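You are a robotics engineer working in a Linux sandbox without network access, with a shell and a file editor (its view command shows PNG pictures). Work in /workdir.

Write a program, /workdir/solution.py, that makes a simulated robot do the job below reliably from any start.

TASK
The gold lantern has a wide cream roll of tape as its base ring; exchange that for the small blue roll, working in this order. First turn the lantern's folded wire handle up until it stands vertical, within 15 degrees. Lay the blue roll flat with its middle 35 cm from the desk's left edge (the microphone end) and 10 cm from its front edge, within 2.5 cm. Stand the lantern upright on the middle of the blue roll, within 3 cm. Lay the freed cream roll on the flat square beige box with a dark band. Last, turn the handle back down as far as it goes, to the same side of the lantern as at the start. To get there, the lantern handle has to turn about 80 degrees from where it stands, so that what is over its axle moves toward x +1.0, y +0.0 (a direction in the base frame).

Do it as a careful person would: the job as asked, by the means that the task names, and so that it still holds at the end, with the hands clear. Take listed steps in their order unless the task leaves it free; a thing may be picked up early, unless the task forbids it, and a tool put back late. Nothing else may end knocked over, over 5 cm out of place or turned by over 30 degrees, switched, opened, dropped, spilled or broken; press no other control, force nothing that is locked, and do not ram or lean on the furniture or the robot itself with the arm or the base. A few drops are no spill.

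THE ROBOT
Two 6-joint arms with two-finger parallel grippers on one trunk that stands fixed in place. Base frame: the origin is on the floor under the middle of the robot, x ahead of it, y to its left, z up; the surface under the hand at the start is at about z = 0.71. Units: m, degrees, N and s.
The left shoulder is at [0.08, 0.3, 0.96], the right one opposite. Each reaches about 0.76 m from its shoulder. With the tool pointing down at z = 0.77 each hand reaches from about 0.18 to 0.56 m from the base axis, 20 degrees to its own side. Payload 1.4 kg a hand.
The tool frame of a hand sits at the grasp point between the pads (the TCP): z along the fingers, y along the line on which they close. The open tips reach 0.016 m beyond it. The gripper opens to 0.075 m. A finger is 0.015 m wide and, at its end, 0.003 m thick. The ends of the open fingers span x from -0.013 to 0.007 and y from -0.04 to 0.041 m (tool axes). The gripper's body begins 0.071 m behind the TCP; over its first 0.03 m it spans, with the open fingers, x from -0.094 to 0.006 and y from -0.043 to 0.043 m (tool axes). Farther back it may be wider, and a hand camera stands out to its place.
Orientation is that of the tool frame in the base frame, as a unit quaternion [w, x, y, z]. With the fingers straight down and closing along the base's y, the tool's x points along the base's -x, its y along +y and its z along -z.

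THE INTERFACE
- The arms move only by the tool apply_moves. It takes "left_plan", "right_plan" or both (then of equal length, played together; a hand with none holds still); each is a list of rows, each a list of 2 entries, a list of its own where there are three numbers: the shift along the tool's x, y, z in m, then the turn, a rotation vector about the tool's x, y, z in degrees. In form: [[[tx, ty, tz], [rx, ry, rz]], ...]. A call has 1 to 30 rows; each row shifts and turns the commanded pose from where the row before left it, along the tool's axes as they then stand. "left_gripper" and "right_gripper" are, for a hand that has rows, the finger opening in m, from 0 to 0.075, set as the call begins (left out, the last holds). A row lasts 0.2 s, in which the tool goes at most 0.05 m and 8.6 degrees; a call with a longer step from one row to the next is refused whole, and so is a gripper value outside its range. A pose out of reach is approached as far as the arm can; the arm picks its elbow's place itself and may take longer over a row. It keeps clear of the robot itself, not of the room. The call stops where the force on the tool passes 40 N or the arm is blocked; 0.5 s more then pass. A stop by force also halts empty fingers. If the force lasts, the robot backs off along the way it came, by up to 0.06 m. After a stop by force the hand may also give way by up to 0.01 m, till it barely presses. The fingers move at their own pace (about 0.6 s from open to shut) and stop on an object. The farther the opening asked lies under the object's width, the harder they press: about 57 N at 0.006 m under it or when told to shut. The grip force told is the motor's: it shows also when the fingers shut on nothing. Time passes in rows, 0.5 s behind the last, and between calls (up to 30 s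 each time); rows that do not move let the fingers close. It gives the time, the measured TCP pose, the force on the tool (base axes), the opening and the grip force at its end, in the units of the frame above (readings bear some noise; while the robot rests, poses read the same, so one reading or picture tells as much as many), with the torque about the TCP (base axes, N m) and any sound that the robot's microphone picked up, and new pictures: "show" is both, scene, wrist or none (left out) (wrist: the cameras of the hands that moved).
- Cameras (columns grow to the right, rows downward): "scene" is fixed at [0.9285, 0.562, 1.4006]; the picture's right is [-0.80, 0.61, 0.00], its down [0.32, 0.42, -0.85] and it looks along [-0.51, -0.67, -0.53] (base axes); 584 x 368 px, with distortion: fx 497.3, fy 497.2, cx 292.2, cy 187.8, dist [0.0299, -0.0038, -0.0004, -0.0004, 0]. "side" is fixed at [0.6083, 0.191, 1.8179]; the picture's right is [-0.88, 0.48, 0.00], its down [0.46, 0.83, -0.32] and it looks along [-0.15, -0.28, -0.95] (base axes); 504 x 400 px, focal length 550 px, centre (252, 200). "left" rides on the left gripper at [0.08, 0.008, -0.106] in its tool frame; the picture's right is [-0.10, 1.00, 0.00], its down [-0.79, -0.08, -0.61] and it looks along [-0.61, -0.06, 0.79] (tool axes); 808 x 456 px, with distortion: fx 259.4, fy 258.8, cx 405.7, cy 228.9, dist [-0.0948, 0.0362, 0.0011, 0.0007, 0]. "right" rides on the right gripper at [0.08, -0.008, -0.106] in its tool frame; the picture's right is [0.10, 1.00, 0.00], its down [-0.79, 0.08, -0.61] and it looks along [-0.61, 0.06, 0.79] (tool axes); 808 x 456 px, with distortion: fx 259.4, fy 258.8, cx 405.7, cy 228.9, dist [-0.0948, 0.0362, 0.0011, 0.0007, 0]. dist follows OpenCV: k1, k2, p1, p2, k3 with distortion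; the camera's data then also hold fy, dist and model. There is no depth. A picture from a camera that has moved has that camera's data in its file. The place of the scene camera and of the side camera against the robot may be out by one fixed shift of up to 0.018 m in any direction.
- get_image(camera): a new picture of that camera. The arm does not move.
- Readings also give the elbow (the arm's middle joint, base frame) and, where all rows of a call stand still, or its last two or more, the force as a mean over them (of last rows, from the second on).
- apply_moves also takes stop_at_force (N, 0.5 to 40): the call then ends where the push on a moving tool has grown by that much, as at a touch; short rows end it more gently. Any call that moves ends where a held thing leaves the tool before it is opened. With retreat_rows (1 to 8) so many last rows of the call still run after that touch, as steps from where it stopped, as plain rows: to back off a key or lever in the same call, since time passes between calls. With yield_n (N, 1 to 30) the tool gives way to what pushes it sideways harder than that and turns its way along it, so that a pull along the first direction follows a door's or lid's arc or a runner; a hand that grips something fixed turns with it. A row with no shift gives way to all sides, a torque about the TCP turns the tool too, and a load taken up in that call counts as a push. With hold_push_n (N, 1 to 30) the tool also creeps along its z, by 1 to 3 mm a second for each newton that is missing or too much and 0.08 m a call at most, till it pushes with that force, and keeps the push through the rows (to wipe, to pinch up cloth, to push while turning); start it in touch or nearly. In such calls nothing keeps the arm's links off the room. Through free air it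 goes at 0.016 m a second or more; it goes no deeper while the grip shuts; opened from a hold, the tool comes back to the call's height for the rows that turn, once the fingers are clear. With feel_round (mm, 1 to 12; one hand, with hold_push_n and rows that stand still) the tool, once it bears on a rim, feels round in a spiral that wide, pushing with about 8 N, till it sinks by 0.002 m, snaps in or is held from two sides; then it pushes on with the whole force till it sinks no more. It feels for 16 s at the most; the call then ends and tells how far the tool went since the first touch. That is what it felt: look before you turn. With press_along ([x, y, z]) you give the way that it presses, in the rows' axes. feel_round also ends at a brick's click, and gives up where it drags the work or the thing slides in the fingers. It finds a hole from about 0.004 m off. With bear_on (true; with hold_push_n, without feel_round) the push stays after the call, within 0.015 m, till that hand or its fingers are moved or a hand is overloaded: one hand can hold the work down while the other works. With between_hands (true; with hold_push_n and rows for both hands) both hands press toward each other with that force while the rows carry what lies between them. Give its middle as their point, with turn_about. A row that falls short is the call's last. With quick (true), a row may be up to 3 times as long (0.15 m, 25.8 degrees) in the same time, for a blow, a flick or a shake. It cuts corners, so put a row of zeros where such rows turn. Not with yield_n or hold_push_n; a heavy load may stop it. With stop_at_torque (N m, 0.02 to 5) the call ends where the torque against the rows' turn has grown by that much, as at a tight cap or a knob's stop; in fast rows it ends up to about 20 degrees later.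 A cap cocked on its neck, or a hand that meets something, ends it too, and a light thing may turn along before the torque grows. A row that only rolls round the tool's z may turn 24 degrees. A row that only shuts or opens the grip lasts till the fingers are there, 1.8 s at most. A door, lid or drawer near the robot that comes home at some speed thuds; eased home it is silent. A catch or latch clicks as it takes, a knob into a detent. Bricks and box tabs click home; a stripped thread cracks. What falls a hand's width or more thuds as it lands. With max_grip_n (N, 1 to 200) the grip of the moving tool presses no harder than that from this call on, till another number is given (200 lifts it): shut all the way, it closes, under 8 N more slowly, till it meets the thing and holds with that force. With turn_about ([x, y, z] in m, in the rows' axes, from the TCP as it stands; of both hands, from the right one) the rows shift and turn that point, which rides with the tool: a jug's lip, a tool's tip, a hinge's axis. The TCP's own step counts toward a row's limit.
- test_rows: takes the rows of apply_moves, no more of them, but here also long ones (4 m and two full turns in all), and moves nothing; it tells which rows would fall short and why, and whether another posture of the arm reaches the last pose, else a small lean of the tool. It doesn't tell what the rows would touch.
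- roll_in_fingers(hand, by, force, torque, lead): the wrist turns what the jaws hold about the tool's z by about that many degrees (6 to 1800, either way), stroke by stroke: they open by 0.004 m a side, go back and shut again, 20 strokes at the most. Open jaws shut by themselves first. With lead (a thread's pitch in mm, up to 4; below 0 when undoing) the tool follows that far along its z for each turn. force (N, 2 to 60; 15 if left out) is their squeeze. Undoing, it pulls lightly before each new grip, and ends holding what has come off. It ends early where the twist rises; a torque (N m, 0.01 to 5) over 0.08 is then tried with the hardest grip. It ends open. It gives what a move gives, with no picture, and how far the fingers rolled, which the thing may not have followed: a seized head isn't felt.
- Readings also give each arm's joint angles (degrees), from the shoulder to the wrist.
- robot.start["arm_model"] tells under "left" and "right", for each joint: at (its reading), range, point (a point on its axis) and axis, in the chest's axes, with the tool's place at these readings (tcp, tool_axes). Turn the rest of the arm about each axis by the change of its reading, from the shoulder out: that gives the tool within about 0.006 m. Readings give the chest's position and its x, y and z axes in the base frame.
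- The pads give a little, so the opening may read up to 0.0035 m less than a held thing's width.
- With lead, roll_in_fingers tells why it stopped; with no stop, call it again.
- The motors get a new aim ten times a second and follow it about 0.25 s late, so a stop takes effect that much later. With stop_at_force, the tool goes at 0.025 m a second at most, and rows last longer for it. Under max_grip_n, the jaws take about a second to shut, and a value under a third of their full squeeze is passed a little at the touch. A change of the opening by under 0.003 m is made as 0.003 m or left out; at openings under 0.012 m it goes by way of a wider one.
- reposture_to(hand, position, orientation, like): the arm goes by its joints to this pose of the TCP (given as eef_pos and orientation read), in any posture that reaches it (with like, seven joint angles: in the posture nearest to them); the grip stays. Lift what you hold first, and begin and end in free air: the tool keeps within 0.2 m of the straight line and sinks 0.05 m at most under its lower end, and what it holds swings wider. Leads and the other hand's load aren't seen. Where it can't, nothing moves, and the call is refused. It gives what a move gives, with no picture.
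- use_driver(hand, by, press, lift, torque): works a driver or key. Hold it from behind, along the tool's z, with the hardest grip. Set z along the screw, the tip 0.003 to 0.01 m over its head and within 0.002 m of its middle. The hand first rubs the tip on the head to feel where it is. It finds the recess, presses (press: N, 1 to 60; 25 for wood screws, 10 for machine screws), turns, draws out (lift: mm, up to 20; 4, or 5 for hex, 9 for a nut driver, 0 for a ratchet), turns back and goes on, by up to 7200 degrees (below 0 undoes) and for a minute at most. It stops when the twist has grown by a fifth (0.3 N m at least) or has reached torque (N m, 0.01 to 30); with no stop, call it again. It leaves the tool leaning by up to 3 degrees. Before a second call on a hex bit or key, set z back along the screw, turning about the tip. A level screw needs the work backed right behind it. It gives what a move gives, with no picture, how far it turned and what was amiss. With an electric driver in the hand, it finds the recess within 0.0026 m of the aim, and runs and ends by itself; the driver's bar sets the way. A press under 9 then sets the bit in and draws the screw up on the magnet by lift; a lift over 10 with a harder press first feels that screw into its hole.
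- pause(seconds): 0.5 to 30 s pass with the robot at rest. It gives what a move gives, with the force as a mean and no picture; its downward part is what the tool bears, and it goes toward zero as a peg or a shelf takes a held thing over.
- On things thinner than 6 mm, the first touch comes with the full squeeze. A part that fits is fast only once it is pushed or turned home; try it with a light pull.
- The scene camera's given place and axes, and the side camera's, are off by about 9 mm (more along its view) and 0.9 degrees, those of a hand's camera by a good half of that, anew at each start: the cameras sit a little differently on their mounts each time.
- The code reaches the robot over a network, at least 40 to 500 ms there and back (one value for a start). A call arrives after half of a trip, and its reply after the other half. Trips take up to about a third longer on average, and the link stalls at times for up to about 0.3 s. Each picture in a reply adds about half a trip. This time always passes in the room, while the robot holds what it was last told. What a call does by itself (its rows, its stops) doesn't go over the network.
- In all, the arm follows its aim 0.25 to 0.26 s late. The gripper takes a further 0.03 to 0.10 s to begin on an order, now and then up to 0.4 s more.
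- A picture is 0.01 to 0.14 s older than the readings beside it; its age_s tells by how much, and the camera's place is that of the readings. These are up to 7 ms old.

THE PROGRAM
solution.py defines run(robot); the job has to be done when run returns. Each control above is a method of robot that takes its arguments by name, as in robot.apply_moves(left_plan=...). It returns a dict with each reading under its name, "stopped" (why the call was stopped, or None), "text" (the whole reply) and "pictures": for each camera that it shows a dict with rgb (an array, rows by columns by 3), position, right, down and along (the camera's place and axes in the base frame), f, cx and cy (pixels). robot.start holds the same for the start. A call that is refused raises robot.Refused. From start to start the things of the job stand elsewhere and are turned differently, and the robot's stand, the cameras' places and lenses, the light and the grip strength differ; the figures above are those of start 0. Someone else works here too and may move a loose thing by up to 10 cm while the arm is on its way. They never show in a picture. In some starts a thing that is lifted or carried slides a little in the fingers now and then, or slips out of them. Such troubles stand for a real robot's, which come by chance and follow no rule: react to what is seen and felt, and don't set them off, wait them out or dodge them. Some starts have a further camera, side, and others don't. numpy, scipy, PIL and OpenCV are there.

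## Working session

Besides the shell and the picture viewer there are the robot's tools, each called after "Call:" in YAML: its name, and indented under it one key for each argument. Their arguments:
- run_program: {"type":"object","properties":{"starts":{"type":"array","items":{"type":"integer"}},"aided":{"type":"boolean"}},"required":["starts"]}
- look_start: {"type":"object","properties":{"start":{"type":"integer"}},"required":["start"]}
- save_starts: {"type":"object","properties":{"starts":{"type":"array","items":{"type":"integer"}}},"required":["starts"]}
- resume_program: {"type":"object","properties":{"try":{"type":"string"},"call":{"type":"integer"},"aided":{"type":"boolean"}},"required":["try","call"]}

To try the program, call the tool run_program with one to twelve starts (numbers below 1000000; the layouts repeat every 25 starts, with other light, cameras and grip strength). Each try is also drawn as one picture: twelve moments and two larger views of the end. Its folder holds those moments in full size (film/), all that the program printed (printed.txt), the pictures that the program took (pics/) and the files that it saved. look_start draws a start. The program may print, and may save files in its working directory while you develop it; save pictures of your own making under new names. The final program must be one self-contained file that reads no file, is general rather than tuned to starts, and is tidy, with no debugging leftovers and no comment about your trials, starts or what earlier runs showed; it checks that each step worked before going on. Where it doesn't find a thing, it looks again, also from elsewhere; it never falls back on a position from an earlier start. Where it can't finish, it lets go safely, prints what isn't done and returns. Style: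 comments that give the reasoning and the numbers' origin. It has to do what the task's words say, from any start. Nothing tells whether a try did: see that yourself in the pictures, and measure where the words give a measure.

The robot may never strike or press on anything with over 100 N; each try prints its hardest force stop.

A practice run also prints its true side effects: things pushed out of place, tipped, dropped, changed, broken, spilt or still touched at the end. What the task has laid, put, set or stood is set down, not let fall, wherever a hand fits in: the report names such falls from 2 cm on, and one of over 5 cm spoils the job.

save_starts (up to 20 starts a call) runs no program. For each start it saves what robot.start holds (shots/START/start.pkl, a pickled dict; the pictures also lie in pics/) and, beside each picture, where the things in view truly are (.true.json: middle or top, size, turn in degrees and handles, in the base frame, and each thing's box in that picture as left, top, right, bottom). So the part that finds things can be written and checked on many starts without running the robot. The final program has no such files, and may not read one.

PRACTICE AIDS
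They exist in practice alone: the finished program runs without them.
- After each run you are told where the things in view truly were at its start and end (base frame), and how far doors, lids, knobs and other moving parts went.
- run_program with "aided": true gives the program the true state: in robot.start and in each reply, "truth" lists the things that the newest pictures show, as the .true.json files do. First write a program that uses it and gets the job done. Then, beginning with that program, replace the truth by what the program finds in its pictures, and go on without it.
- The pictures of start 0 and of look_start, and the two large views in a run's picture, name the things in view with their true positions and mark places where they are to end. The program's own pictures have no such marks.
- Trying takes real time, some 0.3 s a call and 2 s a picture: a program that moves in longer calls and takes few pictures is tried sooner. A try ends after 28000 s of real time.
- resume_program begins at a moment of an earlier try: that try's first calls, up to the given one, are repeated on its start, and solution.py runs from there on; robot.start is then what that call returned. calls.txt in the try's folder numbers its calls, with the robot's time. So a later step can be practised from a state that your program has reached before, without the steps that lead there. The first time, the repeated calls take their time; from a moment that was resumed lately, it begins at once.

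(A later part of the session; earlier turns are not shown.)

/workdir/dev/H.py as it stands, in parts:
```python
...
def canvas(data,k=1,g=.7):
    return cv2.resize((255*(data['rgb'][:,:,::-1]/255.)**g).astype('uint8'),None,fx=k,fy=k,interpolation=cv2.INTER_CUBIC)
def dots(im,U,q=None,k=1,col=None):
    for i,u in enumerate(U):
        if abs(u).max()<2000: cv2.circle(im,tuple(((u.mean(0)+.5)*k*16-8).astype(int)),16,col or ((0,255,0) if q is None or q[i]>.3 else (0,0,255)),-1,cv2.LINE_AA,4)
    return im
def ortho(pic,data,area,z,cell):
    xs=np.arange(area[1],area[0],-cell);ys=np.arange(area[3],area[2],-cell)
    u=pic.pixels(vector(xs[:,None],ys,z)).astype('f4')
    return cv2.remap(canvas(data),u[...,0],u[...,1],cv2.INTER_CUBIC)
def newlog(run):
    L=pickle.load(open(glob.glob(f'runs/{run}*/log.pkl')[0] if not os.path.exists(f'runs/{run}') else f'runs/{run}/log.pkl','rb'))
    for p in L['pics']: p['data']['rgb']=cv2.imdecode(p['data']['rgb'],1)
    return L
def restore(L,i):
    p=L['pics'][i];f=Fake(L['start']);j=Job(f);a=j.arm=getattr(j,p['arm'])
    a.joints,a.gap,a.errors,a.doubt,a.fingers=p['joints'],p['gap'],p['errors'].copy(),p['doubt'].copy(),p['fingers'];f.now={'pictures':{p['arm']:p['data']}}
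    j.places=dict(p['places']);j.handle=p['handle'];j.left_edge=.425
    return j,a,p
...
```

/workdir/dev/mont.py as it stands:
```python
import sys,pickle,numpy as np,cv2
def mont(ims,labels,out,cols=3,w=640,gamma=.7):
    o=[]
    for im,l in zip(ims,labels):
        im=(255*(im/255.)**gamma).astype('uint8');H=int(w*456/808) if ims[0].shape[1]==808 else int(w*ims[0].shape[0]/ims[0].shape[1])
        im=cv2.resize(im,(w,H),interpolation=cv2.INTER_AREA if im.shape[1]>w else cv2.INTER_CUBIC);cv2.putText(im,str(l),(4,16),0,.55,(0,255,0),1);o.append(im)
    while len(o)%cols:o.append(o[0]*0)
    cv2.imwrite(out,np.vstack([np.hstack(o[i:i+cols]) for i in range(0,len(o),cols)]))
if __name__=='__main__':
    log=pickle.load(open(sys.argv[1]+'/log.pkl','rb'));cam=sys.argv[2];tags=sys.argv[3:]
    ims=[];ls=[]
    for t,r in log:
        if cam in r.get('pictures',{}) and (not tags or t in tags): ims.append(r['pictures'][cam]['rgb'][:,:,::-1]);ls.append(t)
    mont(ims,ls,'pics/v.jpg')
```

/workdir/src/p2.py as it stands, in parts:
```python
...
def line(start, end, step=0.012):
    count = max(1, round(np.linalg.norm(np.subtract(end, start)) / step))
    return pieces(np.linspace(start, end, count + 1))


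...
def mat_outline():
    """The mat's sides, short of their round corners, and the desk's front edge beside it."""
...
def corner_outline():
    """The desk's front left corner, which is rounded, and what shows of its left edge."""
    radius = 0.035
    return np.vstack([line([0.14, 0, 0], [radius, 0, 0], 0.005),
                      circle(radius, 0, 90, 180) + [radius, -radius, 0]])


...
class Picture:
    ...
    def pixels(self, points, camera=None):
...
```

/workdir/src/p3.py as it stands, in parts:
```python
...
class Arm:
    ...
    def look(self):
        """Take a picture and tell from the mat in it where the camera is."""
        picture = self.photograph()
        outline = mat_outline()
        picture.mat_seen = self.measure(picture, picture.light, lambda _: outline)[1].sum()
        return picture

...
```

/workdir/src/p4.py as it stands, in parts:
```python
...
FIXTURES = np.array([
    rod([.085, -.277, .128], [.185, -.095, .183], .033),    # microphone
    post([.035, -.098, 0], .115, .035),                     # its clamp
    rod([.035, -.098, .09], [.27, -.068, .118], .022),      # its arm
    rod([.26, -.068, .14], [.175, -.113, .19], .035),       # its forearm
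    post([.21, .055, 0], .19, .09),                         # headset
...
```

Call:
run_program:
  starts: [3,8,15,21]
  aided: true

```text
start 3: the program ran to its end; ended at 220 s after 131 calls; force stops 0; side effects: none; picture: runs/009_start3/film.png
truly, at the start (base frame, m): lantern handle middle [0.308, -0.12, 0.787], turned to 80.0 degrees (shut -80.0, open 80.0); insulating tape middle [0.351, -0.288, 0.722], turned -93.0 degrees; desk left side top [0.42, 0.12, 0.71], turned -90.0 degrees; table lantern middle [0.4, -0.12, 0.805], turned -90.0 degrees; masking tape middle [0.4, -0.12, 0.725], turned -90.0 degrees; sealed box of bass strings middle [0.458, -0.278, 0.72], turned -93.0 degrees; microphone mute button middle [0.421, 0.241, 0.893], slid to -0.0 (shut 0.0, open 0.002); microphone middle [0.414, 0.224, 0.86], turned to -0.0 degrees (shut -10.0, open 45.0); microphone arm middle [0.435, 0.346, 0.813], turned to 0.0 degrees (shut -50.0, open 15.0); lantern dial middle [0.4, -0.12, 0.876], turned to 120.0 degrees (shut 0.0, open 180.0); felt desk mat middle [0.463, -0.342, 0.711], turned -90.0 degrees; microphone forearm middle [0.506, 0.34, 0.884], turned to -0.0 degrees (shut -40.0, open 60.0); small monitor middle [0.678, -0.318, 0.846], turned to -0.0 degrees (shut 0.0, open 20.0); headset middle [0.5, 0.485, 0.801], turned -90.0 degrees; thumb ball middle [0.497, -0.569, 0.74], turned to -0.0 degrees (shut 0.0, open 360.0); small monitor stand middle [0.7, -0.318, 0.756], turned -90.0 degrees
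truly, at the end (base frame, m): lantern handle middle [0.305, 0.086, 0.778], turned to 80.0 degrees (shut -80.0, open 80.0); insulating tape middle [0.398, 0.095, 0.719], turned -41.0 degrees; desk left side top [0.42, 0.12, 0.71], turned -90.0 degrees; table lantern middle [0.397, 0.084, 0.796], turned -91.0 degrees; masking tape middle [0.463, -0.277, 0.739], turned -92.0 degrees; sealed box of bass strings middle [0.458, -0.278, 0.72], turned -93.0 degrees; microphone mute button middle [0.421, 0.246, 0.891], slid to -0.0 (shut 0.0, open 0.002); microphone middle [0.415, 0.229, 0.858], turned to -1.2 degrees (shut -10.0, open 45.0); microphone forearm middle [0.505, 0.346, 0.884], turned to -1.1 degrees (shut -40.0, open 60.0); microphone arm middle [0.435, 0.349, 0.813], turned to 1.8 degrees (shut -50.0, open 15.0); lantern dial middle [0.397, 0.084, 0.867], turned to 120.0 degrees (shut 0.0, open 180.0); felt desk mat middle [0.463, -0.342, 0.711], turned -90.0 degrees; headset middle [0.5, 0.485, 0.801], turned -90.0 degrees; small monitor middle [0.678, -0.318, 0.846], turned to -0.0 degrees (shut 0.0, open 20.0); brown phone middle [0.657, -0.059, 0.828], turned 1.0 degrees
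truly, parts that move: lantern handle turns from -80 (shut) to 80 (open) degrees: 80 at the start, -2.6 to 80 on the way, 80 at the end; microphone mute button slides from 0 (shut) to 2 (open) mm: -0 at the start, -0 to -0 on the way, -0 at the end; microphone turns from -10 (shut) to 45 (open) degrees: -0 at the start, -1.2 to -0 on the way, -1.2 at the end; microphone arm turns from -50 (shut) to 15 (open) degrees: 0 at the start, 0 to 1.8 on the way, 1.8 at the end; lantern dial turns from 0 (shut) to 180 (open) degrees: 120 at the start, 120 to 120 on the way, 120 at the end; microphone forearm turns from -40 (shut) to 60 (open) degrees: -0 at the start, -1.1 to -0 on the way, -1.1 at the end; small monitor turns from 0 (shut) to 20 (open) degrees: -0 at the start, -0 to -0 on the way, -0 at the end; thumb ball turns from 0 (shut) to 360 (open) degrees: -0 at the start, -0 to -0 on the way, -0 at the end

start 8: the program ran to its end; ended at 12 s after 8 calls; force stops 0; side effects: none; picture: runs/009_start8/film.png
truly, at the start (base frame, m): lantern handle middle [0.55, 0.027, 0.787], turned to 80.0 degrees (shut -80.0, open 80.0); insulating tape middle [0.728, -0.105, 0.722], turned 6.0 degrees; desk left side top [0.46, 0.276, 0.71], turned -45.0 degrees; table lantern middle [0.615, 0.092, 0.805], turned -45.0 degrees; masking tape middle [0.615, 0.092, 0.725], turned -45.0 degrees; sealed box of bass strings middle [0.761, 0.148, 0.72], turned -126.0 degrees; microphone middle [0.382, 0.345, 0.86], turned to -0.0 degrees (shut -10.0, open 45.0); microphone arm middle [0.311, 0.446, 0.813], turned to 0.0 degrees (shut -50.0, open 15.0); microphone forearm middle [0.365, 0.492, 0.884], turned to -0.0 degrees (shut -40.0, open 60.0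); headset middle [0.258, 0.59, 0.801], turned -45.0 degrees; steel tumbler middle [0.605, 0.401, 0.796], turned -45.0 degrees; lantern dial middle [0.615, 0.092, 0.876], turned to 120.0 degrees (shut 0.0, open 180.0); desk drawer middle [0.539, 0.285, 0.588], slid to 0.0 (shut 0.0, open 0.21)
truly, at the end (base frame, m): lantern handle middle [0.55, 0.027, 0.787], turned to 80.0 degrees (shut -80.0, open 80.0); insulating tape middle [0.728, -0.105, 0.722], turned 6.0 degrees; desk left side top [0.46, 0.276, 0.71], turned -45.0 degrees; table lantern middle [0.615, 0.092, 0.805], turned -45.0 degrees; masking tape middle [0.615, 0.092, 0.725], turned -45.0 degrees; sealed box of bass strings middle [0.761, 0.148, 0.72], turned -126.0 degrees; microphone mute button middle [0.375, 0.362, 0.893], slid to -0.0 (shut 0.0, open 0.002); microphone middle [0.382, 0.345, 0.86], turned to -0.0 degrees (shut -10.0, open 45.0); microphone forearm middle [0.365, 0.492, 0.884], turned to -0.0 degrees (shut -40.0, open 60.0); microphone arm middle [0.311, 0.446, 0.813], turned to 0.0 degrees (shut -50.0, open 15.0); headset middle [0.258, 0.59, 0.801], turned -45.0 degrees; steel tumbler middle [0.605, 0.401, 0.796], turned -45.0 degrees; lantern dial middle [0.615, 0.092, 0.876], turned to 120.0 degrees (shut 0.0, open 180.0)
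truly, parts that move: lantern handle turns from -80 (shut) to 80 (open) degrees: 80 at the start, 80 to 80 on the way, 80 at the end; microphone turns from -10 (shut) to 45 (open) degrees: -0 at the start, -0 to -0 on the way, -0 at the end; microphone arm turns from -50 (shut) to 15 (open) degrees: 0 at the start, 0 to 0 on the way, 0 at the end; microphone forearm turns from -40 (shut) to 60 (open) degrees: -0 at the start, -0 to -0 on the way, -0 at the end; lantern dial turns from 0 (shut) to 180 (open) degrees: 120 at the start, 120 to 120 on the way, 120 at the end; desk drawer slides from 0 (shut) to 210 (open) mm: 0 at the start, 0 to 0 on the way, 0 at the end; microphone mute button slides from 0 (shut) to 2 (open) mm: -0 at the start, -0 to -0 on the way, -0 at the end
EXC Trouble("the desk's left edge is not to be seen")

start 15: the program ran to its end; ended at 238 s after 154 calls; force stops 0; side effects: none; picture: runs/009_start15/film.png
truly, at the start (base frame, m): lantern handle middle [0.358, -0.12, 0.787], turned to 80.0 degrees (shut -80.0, open 80.0); insulating tape middle [0.412, -0.383, 0.722], turned 113.0 degrees; desk left side top [0.47, 0.12, 0.71], turned -90.0 degrees; table lantern middle [0.45, -0.12, 0.805], turned -90.0 degrees; masking tape middle [0.45, -0.12, 0.725], turned -90.0 degrees; sealed box of bass strings middle [0.597, -0.121, 0.72], turned -174.0 degrees; microphone mute button middle [0.471, 0.241, 0.893], slid to -0.0 (shut 0.0, open 0.002); microphone middle [0.464, 0.224, 0.86], turned to -0.0 degrees (shut -10.0, open 45.0); microphone arm middle [0.485, 0.346, 0.813], turned to 0.0 degrees (shut -50.0, open 15.0); microphone forearm middle [0.556, 0.34, 0.884], turned to -0.0 degrees (shut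 -40.0, open 60.0); lantern dial middle [0.45, -0.12, 0.876], turned to 120.0 degrees (shut 0.0, open 180.0); felt desk mat middle [0.513, -0.342, 0.711], turned -90.0 degrees; headset middle [0.55, 0.485, 0.801], turned -90.0 degrees; small monitor middle [0.728, -0.318, 0.846], turned to -0.0 degrees (shut 0.0, open 20.0); palm pad middle [0.429, -0.59, 0.72]; thumb ball middle [0.547, -0.569, 0.74], turned to -0.0 degrees (shut 0.0, open 360.0)
truly, at the end (base frame, m): lantern handle middle [0.35, 0.073, 0.778], turned to 80.0 degrees (shut -80.0, open 80.0); insulating tape middle [0.44, 0.08, 0.719], turned 154.0 degrees; desk left side top [0.47, 0.12, 0.71], turned -90.0 degrees; table lantern middle [0.441, 0.071, 0.796], turned -91.0 degrees; masking tape middle [0.599, -0.118, 0.739], turned -92.0 degrees; sealed box of bass strings middle [0.597, -0.121, 0.72], turned -174.0 degrees; microphone mute button middle [0.471, 0.241, 0.893], slid to -0.0 (shut 0.0, open 0.002); microphone middle [0.464, 0.224, 0.86], turned to -0.0 degrees (shut -10.0, open 45.0); microphone arm middle [0.485, 0.346, 0.813], turned to 0.0 degrees (shut -50.0, open 15.0); microphone forearm middle [0.556, 0.34, 0.884], turned to -0.0 degrees (shut -40.0, open 60.0); lantern dial middle [0.441, 0.071, 0.867], turned to 120.0 degrees (shut 0.0, open 180.0); felt desk mat middle [0.513, -0.342, 0.711], turned -90.0 degrees; headset middle [0.55, 0.485, 0.801], turned -90.0 degrees; small monitor middle [0.728, -0.318, 0.846], turned to -0.0 degrees (shut 0.0, open 20.0)
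truly, parts that move: lantern handle turns from -80 (shut) to 80 (open) degrees: 80 at the start, -1.3 to 80 on the way, 80 at the end; microphone mute button slides from 0 (shut) to 2 (open) mm: -0 at the start, -0 to -0 on the way, -0 at the end; microphone turns from -10 (shut) to 45 (open) degrees: -0 at the start, -0 to -0 on the way, -0 at the end; microphone arm turns from -50 (shut) to 15 (open) degrees: 0 at the start, 0 to 0 on the way, 0 at the end; microphone forearm turns from -40 (shut) to 60 (open) degrees: -0 at the start, -0 to -0 on the way, -0 at the end; lantern dial turns from 0 (shut) to 180 (open) degrees: 120 at the start, 120 to 120 on the way, 120 at the end; small monitor turns from 0 (shut) to 20 (open) degrees: -0 at the start, -0 to -0 on the way, -0 at the end; thumb ball turns from 0 (shut) to 360 (open) degrees: -0 at the start, -0 to -0 on the way, -0 at the end

start 21: the program ran to its end; ended at 106 s after 59 calls; force stops 0; side effects: lantern bail is still touched; picture: runs/009_start21/film.png
truly, at the start (base frame, m): lantern handle middle [0.408, -0.17, 0.787], turned to 80.0 degrees (shut -80.0, open 80.0); insulating tape middle [0.487, -0.388, 0.722], turned -24.0 degrees; desk left side top [0.52, 0.07, 0.71], turned -90.0 degrees; table lantern middle [0.5, -0.17, 0.805], turned -90.0 degrees; masking tape middle [0.5, -0.17, 0.725], turned -90.0 degrees; sealed box of bass strings middle [0.643, -0.343, 0.72], turned -75.0 degrees; microphone arm middle [0.535, 0.296, 0.813], turned to 0.0 degrees (shut -50.0, open 15.0); microphone mute button middle [0.521, 0.191, 0.893], slid to -0.0 (shut 0.0, open 0.002); lantern dial middle [0.5, -0.17, 0.876], turned to 120.0 degrees (shut 0.0, open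 180.0); microphone middle [0.514, 0.174, 0.86], turned to -0.0 degrees (shut -10.0, open 45.0); microphone forearm middle [0.606, 0.29, 0.884], turned to -0.0 degrees (shut -40.0, open 60.0); felt desk mat middle [0.563, -0.392, 0.711], turned -90.0 degrees; headset middle [0.6, 0.435, 0.801], turned -90.0 degrees; palm pad middle [0.479, -0.64, 0.72]; small monitor middle [0.778, -0.368, 0.846], turned to -0.0 degrees (shut 0.0, open 20.0); thumb ball middle [0.597, -0.619, 0.74], turned to -0.0 degrees (shut 0.0, open 360.0)
truly, at the end (base frame, m): lantern handle middle [0.506, -0.17, 0.873], turned to -0.1 degrees (shut -80.0, open 80.0); insulating tape middle [0.494, 0.044, 0.719], turned 26.0 degrees; desk left side top [0.52, 0.07, 0.71], turned -90.0 degrees; table lantern middle [0.509, -0.17, 0.814], turned -93.0 degrees; masking tape middle [0.5, -0.17, 0.725], turned -90.0 degrees; sealed box of bass strings middle [0.643, -0.343, 0.72], turned -75.0 degrees; lantern dial middle [0.505, -0.17, 0.885], turned to 120.0 degrees (shut 0.0, open 180.0); brown phone middle [0.757, -0.109, 0.828], turned 1.0 degrees; felt desk mat middle [0.563, -0.392, 0.711], turned -90.0 degrees; steel tumbler middle [0.711, 0.056, 0.796], turned -90.0 degrees; microphone arm middle [0.535, 0.296, 0.813], turned to 0.0 degrees (shut -50.0, open 15.0); small monitor middle [0.778, -0.368, 0.846], turned to -0.0 degrees (shut 0.0, open 20.0); microphone middle [0.514, 0.174, 0.86], turned to -0.0 degrees (shut -10.0, open 45.0); microphone forearm middle [0.606, 0.29, 0.884], turned to -0.0 degrees (shut -40.0, open 60.0); small monitor stand middle [0.8, -0.368, 0.756], turned -90.0 degrees; headset middle [0.6, 0.435, 0.801], turned -90.0 degrees
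truly, parts that move: lantern handle turns from -80 (shut) to 80 (open) degrees: 80 at the start, -0.6 to 80 on the way, -0.1 at the end; microphone arm turns from -50 (shut) to 15 (open) degrees: 0 at the start, 0 to 0 on the way, 0 at the end; microphone mute button slides from 0 (shut) to 2 (open) mm: -0 at the start, -0 to -0 on the way, -0 at the end; lantern dial turns from 0 (shut) to 180 (open) degrees: 120 at the start, 120 to 120 on the way, 120 at the end; microphone turns from -10 (shut) to 45 (open) degrees: -0 at the start, -0 to -0 on the way, -0 at the end; microphone forearm turns from -40 (shut) to 60 (open) degrees: -0 at the start, -0 to -0 on the way, -0 at the end; small monitor turns from 0 (shut) to 20 (open) degrees: -0 at the start, -0 to -0 on the way, -0 at the end; thumb ball turns from 0 (shut) to 360 (open) degrees: -0 at the start, -0 to -0 on the way, -0 at the end
EXC Trouble('no clear way for the hand')
```

```bash
cd /workdir && grep -E "^ *>|^ *=|!!|END|down|left_edge" runs/009_start3/log.txt | cut -c1-170; echo; tail -32 runs/009_start21/log.txt | grep -v -E "File|\^\^|return|r=f" | cut -c1-170; grep -E "END" runs/009_start15/log.txt; head -12 runs/009_start8/log.txt | cut -c1-170
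```

```text
>survey #0 t0
= None bl[59 -296 3] cr[108 -128 3] bo[166 -286 3] la[108 -128 28] yaw0 h80.0
>find lantern #4 t4.8
>swing_handle 0 #6 t9.2
= [  0.022  30.    -55.     15.    -15.    -90.   ] bl[59 -296 3] cr[108 -128 3] bo[166 -286 3] la[109 -127 28] yaw-1 h-2.5
>find lantern #23 t35.8
>find blue #25 t41.2
>move_roll blue #27 t44.0
  down [43 59 27 29 19 17 17] bl[106 86 1] cr[108 -128 3] bo[166 -286 3] la[109 -127 28] yaw-1 h-2.5
= [ 0.022 40.     0.     0.    50.   ] bl[106 86 0] cr[108 -128 3] bo[166 -286 3] la[109 -127 28] yaw-1 h-2.5
>find blue #47 t81.8
>find lantern #49 t84.7
>move_lantern #51 t87.7
  down [221 226 225 225 219 219 219] bl[106 87 2]t2 cr[108 -128 3] bo[166 -286 3] la[108 83 21]t3 yaw-2 h-2.6
  !! moved table lantern [-2 -8 -2] call 71
= [  0.029   0.    -35.      0.     30.     90.   ] bl[106 87 0] cr[108 -128 3] bo[166 -286 3] la[106 75 19] yaw-3 h-2.5
>find lantern #73 t121.1
>find box #75 t126.2
>find cream #77 t130.2
>move_roll cream #79 t134.3
  down [50 52 49 39 36 35 36] bl[106 87 0] cr[171 -285 18] bo[166 -286 3] la[106 75 19] yaw-3 h-2.5
= [ 0.03 35.    0.    0.    0.  ] bl[106 87 0] cr[171 -285 17] bo[166 -286 3] la[106 75 19] yaw-3 h-2.5
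>find cream 0.017 #98 t160.2
>find lantern #100 t161.9
>swing_handle 80.0 #102 t165.7
= [  0.009 -30.    -55.     15.    -15.     90.   ] bl[106 87 0] cr[171 -285 17] bo[166 -286 3] la[106 75 19] yaw-3 h-2.5
>find lantern #109 t176.3
>swing_handle 80.0 #111 t180.0
= [  0.01 -30.   -55.    15.   -15.    90.  ] bl[106 87 0] cr[171 -285 17] bo[166 -286 3] la[105 76 19] yaw-1 h80.0
>find lantern #128 t212.1
>go_home #130 t216.1
= [  0.01 -30.   -55.    15.   -15.    90.  ] bl[106 87 0] cr[171 -285 17] bo[166 -286 3] la[105 76 19] yaw-1 h80.0
END bl[106 87 0] cr[171 -285 17] bo[166 -286 3] la[105 76 19] yaw-1 h80.0 left_edge 0.43399999999999994 calls 131 pics 30 cpu 21

  pic13 r mat 46 jump[-1 0 1][-0.1 -0.2 -0.1] tcp[103 -136 240] q[ 18.  26.  81.  54.  -8. -71.]
  lantern [108 -128 31] err[1 0 3] tilt 0.6 yaw -1.1 h -0.3 sup [0.48 0.48 0.12] 0.76/0.63 true t0 y0 h-0.6
  move [113 -131 219] miss [2] 
  grip 0 gap 0.0044 bl[102 86 0] cr[108 -128 3] bo[251 -301 3] la[109 -128 28] yaw-3 h-0.3
  move [112 -132 230] miss [2] 
  route to [106 85 231] room [68 -37 -37] dev [48] cpu 1.6
Traceback (most recent call last):
<run_path>.Trouble: no clear way for the hand

END bl[102 86 0] cr[108 -128 3] bo[251 -301 3] la[117 -128 37]t4 yaw-3 h-0.1 left_edge 0.43399999999999994 calls 59 pics 14 cpu 11
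END bl[98 72 0] cr[257 -126 17] bo[255 -129 3] la[99 63 19] yaw-1 h80.0 left_edge 0.42200000000000004 calls 154 pics 32 cpu 24
>survey #0 t0
  pic0 r mat 131 jump[-19 -19 13][-0.4 -0.3 -2.7] tcp[-308 -155 314] q[17. -3. 96. 68.  5. 16.]
  lantern [122 -129 19] err[14 -1 -9] tilt 0.6 yaw -3.2 h 81.1 sup [0.44 0.68 0.19] 0.52/0.40 true t0 y0 h80.0
  spot blue True 0.52 sup 0.30 [51 -351 3] err[2 -4 0]
  spot box False 0.46 sup 0.30 
  pic1 l mat 110 jump[-17 5 -5][ 2.  -1.3 -0.9] tcp[84 283 347] q[ 15. -12.  99.  74.   5.  14.]
  pic2 l mat 118 jump[0 1 0][-0.2  0.1  0.1] tcp[106 328 343] q[ 27. -11.  99.  74.   6.  12.]
  pic3 l mat 108 jump[4 1 1][ 0.4 -0.3 -0.1] tcp[31 254 333] q[ -3. -16. 105.  73.  -3.   8.]
Traceback (most recent call last):
  File "solution.py", line 1236, in run
    try: _run(Spy(robot))
         ~~~~^^^^^^^^^^^^
```

```bash
cd /workdir && cat > dev/t16.py <<'E'
from H import *
rows=[];raw=[]
for run in sys.argv[1:]:
    L=newlog(run);i=[k for k,p in enumerate(L['pics']) if p['arm']=='left'][0]
    j,a,p=restore(L,i);pic=a.look()
    im=ortho(pic,p['data'],(-.05,.2,.27,.52),0,.0007)
    for y in(.422,): cv2.line(im,(int((.52-y)/.0007),0),(int((.52-y)/.0007),60),(0,255,0))
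    cv2.line(im,(0,int(.2/.0007)),(60,int(.2/.0007)),(0,255,0))
    r=dots(canvas(p['data']),pic.pixels(mat_outline()));dots(r,pic.pixels(corner_outline()+[0,.422,0]),col=(255,0,255))
    rows.append(np.hstack([cv2.resize(r,(int(808*len(im)/456),len(im))),im]))
cv2.imwrite('pics/v.jpg',np.vstack(rows))
E
cd dev && python3 t16.py 009_start3 009_start15 009_start8
```

```text
(no output)
```

View /workdir/pics/v.jpg

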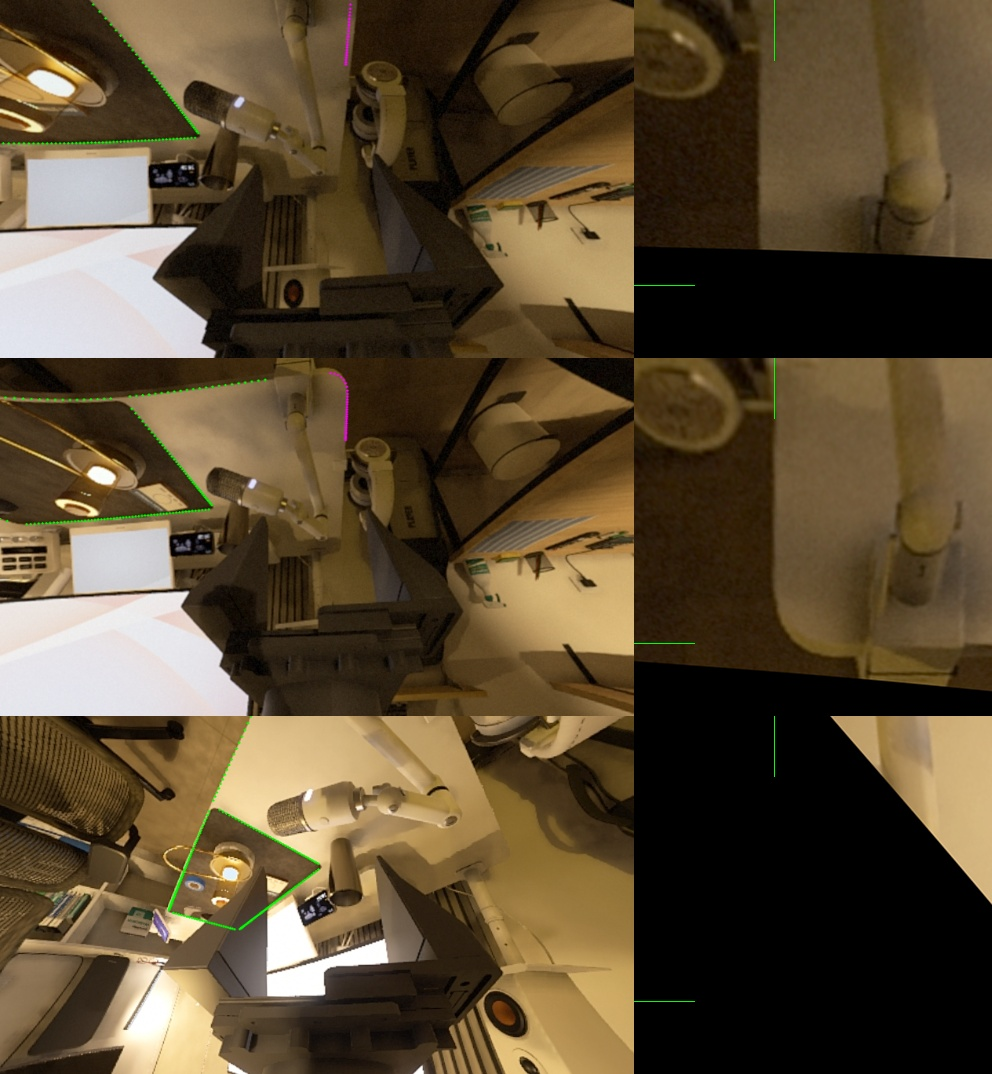

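```bash
cd /workdir && python3 - <<'E'
import sys;sys.path.insert(0,'dev')
from H import *
L=newlog('009_start3')
print([(i,p['call'],p['T']['microphone']['now']) for i,p in enumerate(L['pics']) if i>8])
T=L['pics'][0]['T']
for k in T:
    if 'micro' in k: print(T[k])
E
sed -n '/>swing_handle 80.0 #102/,$p' runs/009_start3/log.txt | cut -c1-170
```

```text
[(9, 40, -0.0), (10, 49, -0.0), (11, 51, -0.0), (12, 53, -0.0), (13, 56, -0.0), (14, 61, -0.1), (15, 65, -0.2), (16, 75, -1.2), (17, 77, -1.2), (18, 79, -1.2), (19, 81, -1.2), (20, 83, -1.2), (21, 90, -1.2), (22, 100, -1.2), (23, 102, -1.2), (24, 104, -1.2), (25, 107, -1.2), (26, 111, -1.2), (27, 113, -1.2), (28, 116, -1.2), (29, 130, -1.2)]
{'name': 'microphone mute button', 'centre': [0.421, 0.241, 0.893], 'handles': [[0.421, 0.24, 0.895]], 'moves': 'slides', 'axis': [0.09, 0.21, -0.97], 'now': -0.0, 'shut_open': [0.0, 0.002]}
{'name': 'microphone', 'centre': [0.414, 0.224, 0.86], 'moves': 'turns', 'axis': [-0.92, 0.4, 0.0], 'pivot': [0.465, 0.317, 0.888], 'now': -0.0, 'shut_open': [-10.0, 45.0]}
{'name': 'microphone arm', 'centre': [0.435, 0.346, 0.813], 'handles': [[0.432, 0.345, 0.812]], 'moves': 'turns', 'axis': [0.0, 0.0, 1.0], 'pivot': [0.325, 0.332, 0.8], 'now': 0.0, 'shut_open': [-50.0, 15.0]}
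{'name': 'microphone forearm', 'centre': [0.506, 0.34, 0.884], 'moves': 'turns', 'axis': [0.0, 0.0, 1.0], 'pivot': [0.54, 0.359, 0.825], 'now': -0.0, 'shut_open': [-40.0, 60.0]}
>swing_handle 80.0 #102 t165.7
  fingers 13 0.72 [-1 0 0] [0.  0.1 0.1]
  route to [92 -18 190] room [57 31 34] dev [0] cpu 0.0
  pic24 r mat 5 jump[-2 2 -2][-0.6 -0.   0.4] tcp[98 -12 193] q[ 30.  16. 143. -52. -39. -15.]
  lantern [109 78 20] err[4 2 1] tilt 0.8 yaw -2.0 h -2.6 sup [0.15 0.16 0.23] 0.80/0.61 true t0 y-3 h-2.5
  move [109 9 183] miss [2 9 11 7 1] 
  pic25 r mat 6 jump[1 -1 0][ 0.1  0.1 -0.1] tcp[110 9 182] q[ 31.  22. 137. -52. -40. -15.]
  track FAIL [0.09 0.11 0.18]
  grip 0.045 gap 0.0447 bl[106 87 0] cr[171 -285 17] bo[166 -286 3] la[106 75 19] yaw-3 h-2.5
= [  0.009 -30.    -55.     15.    -15.     90.   ] bl[106 87 0] cr[171 -285 17] bo[166 -286 3] la[106 75 19] yaw-3 h-2.5
>find lantern #109 t176.3
  route to [19 39 262] room [57 48 58] dev [0] cpu 0.0
  pic26 r mat 84 jump[-2 -2 1][ 0.3 -0.1 -0.2] tcp[16 31 266] q[54. 28. 70. 67.  3. 24.]
  lantern [110 77 19] err[5 1 0] tilt 0.7 yaw -5.9 h -1.3 sup [0.42 0.83 0.23] 0.80/0.62 true t0 y-3 h-2.5
>swing_handle 80.0 #111 t180.0
  fingers 14 0.7 [-1 0 0] [0.  0.2 0.1]
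  route to [92 -18 190] room [60 31 34] dev [0] cpu 0.0
  pic27 r mat 5 jump[-1 1 -1][-0.3 -0.   0.2] tcp[101 -11 191] q[ 30.  17. 142. -53. -38. -14.]
  lantern [109 77 20] err[4 2 1] tilt 0.8 yaw -2.2 h -2.6 sup [0.15 0.17 0.25] 0.80/0.62 true t0 y-3 h-2.5
  move [109 9 183] miss [5 11 13 5 1] 
  pic28 r mat 6 jump[0 -1 0][ 0.1  0.  -0.1] tcp[109 9 183] q[ 31.  22. 137. -52. -41. -15.]
  lantern [109 77 19] err[3 1 0] tilt 0.8 yaw -1.9 h -2.4 sup [0.06 0.07 0.21] 0.80/0.62 true t0 y-3 h-2.5
  move [115 31 177] miss [2] 
  grip 0.014 gap 0.0139 bl[106 87 0] cr[171 -285 17] bo[166 -286 3] la[106 75 19] yaw-3 h-2.5
  grip 0.045 gap 0.0449 bl[106 87 0] cr[171 -285 17] bo[166 -286 3] la[105 76 19] yaw-1 h80.0
= [  0.01 -30.   -55.    15.   -15.    90.  ] bl[106 87 0] cr[171 -285 17] bo[166 -286 3] la[105 76 19] yaw-1 h80.0
>find lantern #128 t212.1
  route to [46 13 261] room [22 22 65] dev [0] cpu 0.0
  pic29 r mat 66 jump[1 0 1][ 0.2 -0.3 -0.2] tcp[41 5 265] q[ 49.  27.  72.  65.  -5. -10.]
  lantern [108 77 18] err[3 1 -1] tilt 0.2 yaw -3.7 h 83.3 sup [0.45 0.9  0.26] 0.78/0.69 true t0 y-1 h80.0
>go_home #130 t216.1
  route to [45 -227 316] room [65 56 56] dev [0] cpu 0.0
= [  0.01 -30.   -55.    15.   -15.    90.  ] bl[106 87 0] cr[171 -285 17] bo[166 -286 3] la[105 76 19] yaw-1 h80.0
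END bl[106 87 0] cr[171 -285 17] bo[166 -286 3] la[105 76 19] yaw-1 h80.0 left_edge 0.43399999999999994 calls 131 pics 30 cpu 21
```

```bash
cd /workdir && sed -n '/>move_lantern #51/,/>find box/p' runs/009_start3/log.txt | cut -c1-170; cat > dev/t17.py <<'E'
from H import *
def fixdots(pic,le=.422):
    out=[]
    for o in FIXTURES[:6]:
        c,ax,h,r=o[:3]+[0,le,0],o[3:6],o[6],o[7]
        u=np.cross(ax,[.3,.5,.8]);u/=np.linalg.norm(u);v=np.cross(ax,u);A=np.linspace(0,2*np.pi,24)[:,None]
        for s in(-1,1): out.append(c+s*h*ax+r*(np.cos(A)*u+np.sin(A)*v))
    return pic.pixels(np.vstack(out))[:,None]
if __name__=='__main__':
  ims=[]
  for run,i in [a.split(':') for a in sys.argv[1:]]:
    L=newlog(run);j,a,p=restore(L,int(i));pic=a.look();ims.append(dots(canvas(p['data']),fixdots(pic)))
  mont(ims,sys.argv[1:],'pics/v.jpg',2,808,1)
E
cd dev; python3 t17.py 009_start3:1 009_start15:1 009_start8:1 009_start3:15 009_start3:26 009_start3:25
```

```text
>move_lantern #51 t87.7
  fingers 8 0.7 [-1 0 -1] [-0.   0.   0.1]
  route to [111 -160 268] room [77 31 32] dev [8] cpu 1.5
  pic12 r mat 46 jump[-2 4 3][ 0.6 -0.1  0.3] tcp[105 -158 267] q[ 16.  15.  89.  65. -31. -66.]
  lantern [107 -130 33] err[-2 -3 5] tilt 0.5 yaw -3.2 h -1.4 sup [0.3  0.33 0.17] 0.75/0.60 true t0 y-1 h-2.5
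  move [110 -145 241] miss [12 4 4 5 1] 
  pic13 r mat 52 jump[1 0 0][0.2 0.2 0.2] tcp[111 -145 241] q[ 18.  18.  91.  60. -31. -65.]
  lantern [107 -130 33] err[-2 -3 5] tilt 0.4 yaw 0.3 h -1.4 sup [0.36 0.25 0.18] 0.75/0.60 true t0 y-1 h-2.5
  move [111 -132 219] miss [1] 
  grip 0 gap 0.005 bl[106 86 0] cr[108 -128 3] bo[166 -286 3] la[109 -127 28] yaw-1 h-2.3
  move [111 -132 232] miss [2] 
  route to [113 87 231] room [71 37 37] dev [0] cpu 0.0
  pic14 r mat 14 jump[0 -2 1][ 0.1 -0.1 -0.4] tcp[111 80 234] q[ 44.  47.  49.  63. -24. -38.]
  lantern [108 85 42] err[2 7 5] tilt 1.3 yaw -1.5 h -2.4 sup [0.58 0.41 0.12] 0.75/0.60 true t2 y-2 h-2.3
  move [114 81 227] miss [8 5 6 6] 
  pic15 r mat 16 jump[0 0 0][ 0.  -0.  -0.1] tcp[113 80 221] q[ 44.  47.  51.  61. -23. -38.]
  lantern [109 84 27] err[3 8 6] tilt 2.2 yaw -1.7 h -2.4 sup [0.58 0.41 0.12] 0.75/0.60 true t3 y-3 h-2.3
  move [114 83 224] miss [4 3 2] 
  down [221 226 225 225 219 219 219] bl[106 87 2]t2 cr[108 -128 3] bo[166 -286 3] la[108 83 21]t3 yaw-2 h-2.6
  !! moved table lantern [-2 -8 -2] call 71
  grip 0.045 gap 0.0449 bl[106 87 0] cr[108 -128 3] bo[166 -286 3] la[106 75 19] yaw-3 h-2.5
= [  0.029   0.    -35.      0.     30.     90.   ] bl[106 87 0] cr[108 -128 3] bo[166 -286 3] la[106 75 19] yaw-3 h-2.5
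>find lantern #73 t121.1
  route to [19 49 261] room [33 30 57] dev [12] cpu 1.9
  pic16 r mat 81 jump[-2 -4 5][-1.1  0.6 -0.1] tcp[27 50 266] q[54. 34. 61. 70.  2. 24.]
  lantern [110 77 19] err[4 1 0] tilt 0.4 yaw -6.0 h -1.4 sup [0.53 0.93 0.23] 0.80/0.69 true t0 y-3 h-2.5
>find box #75 t126.2
```

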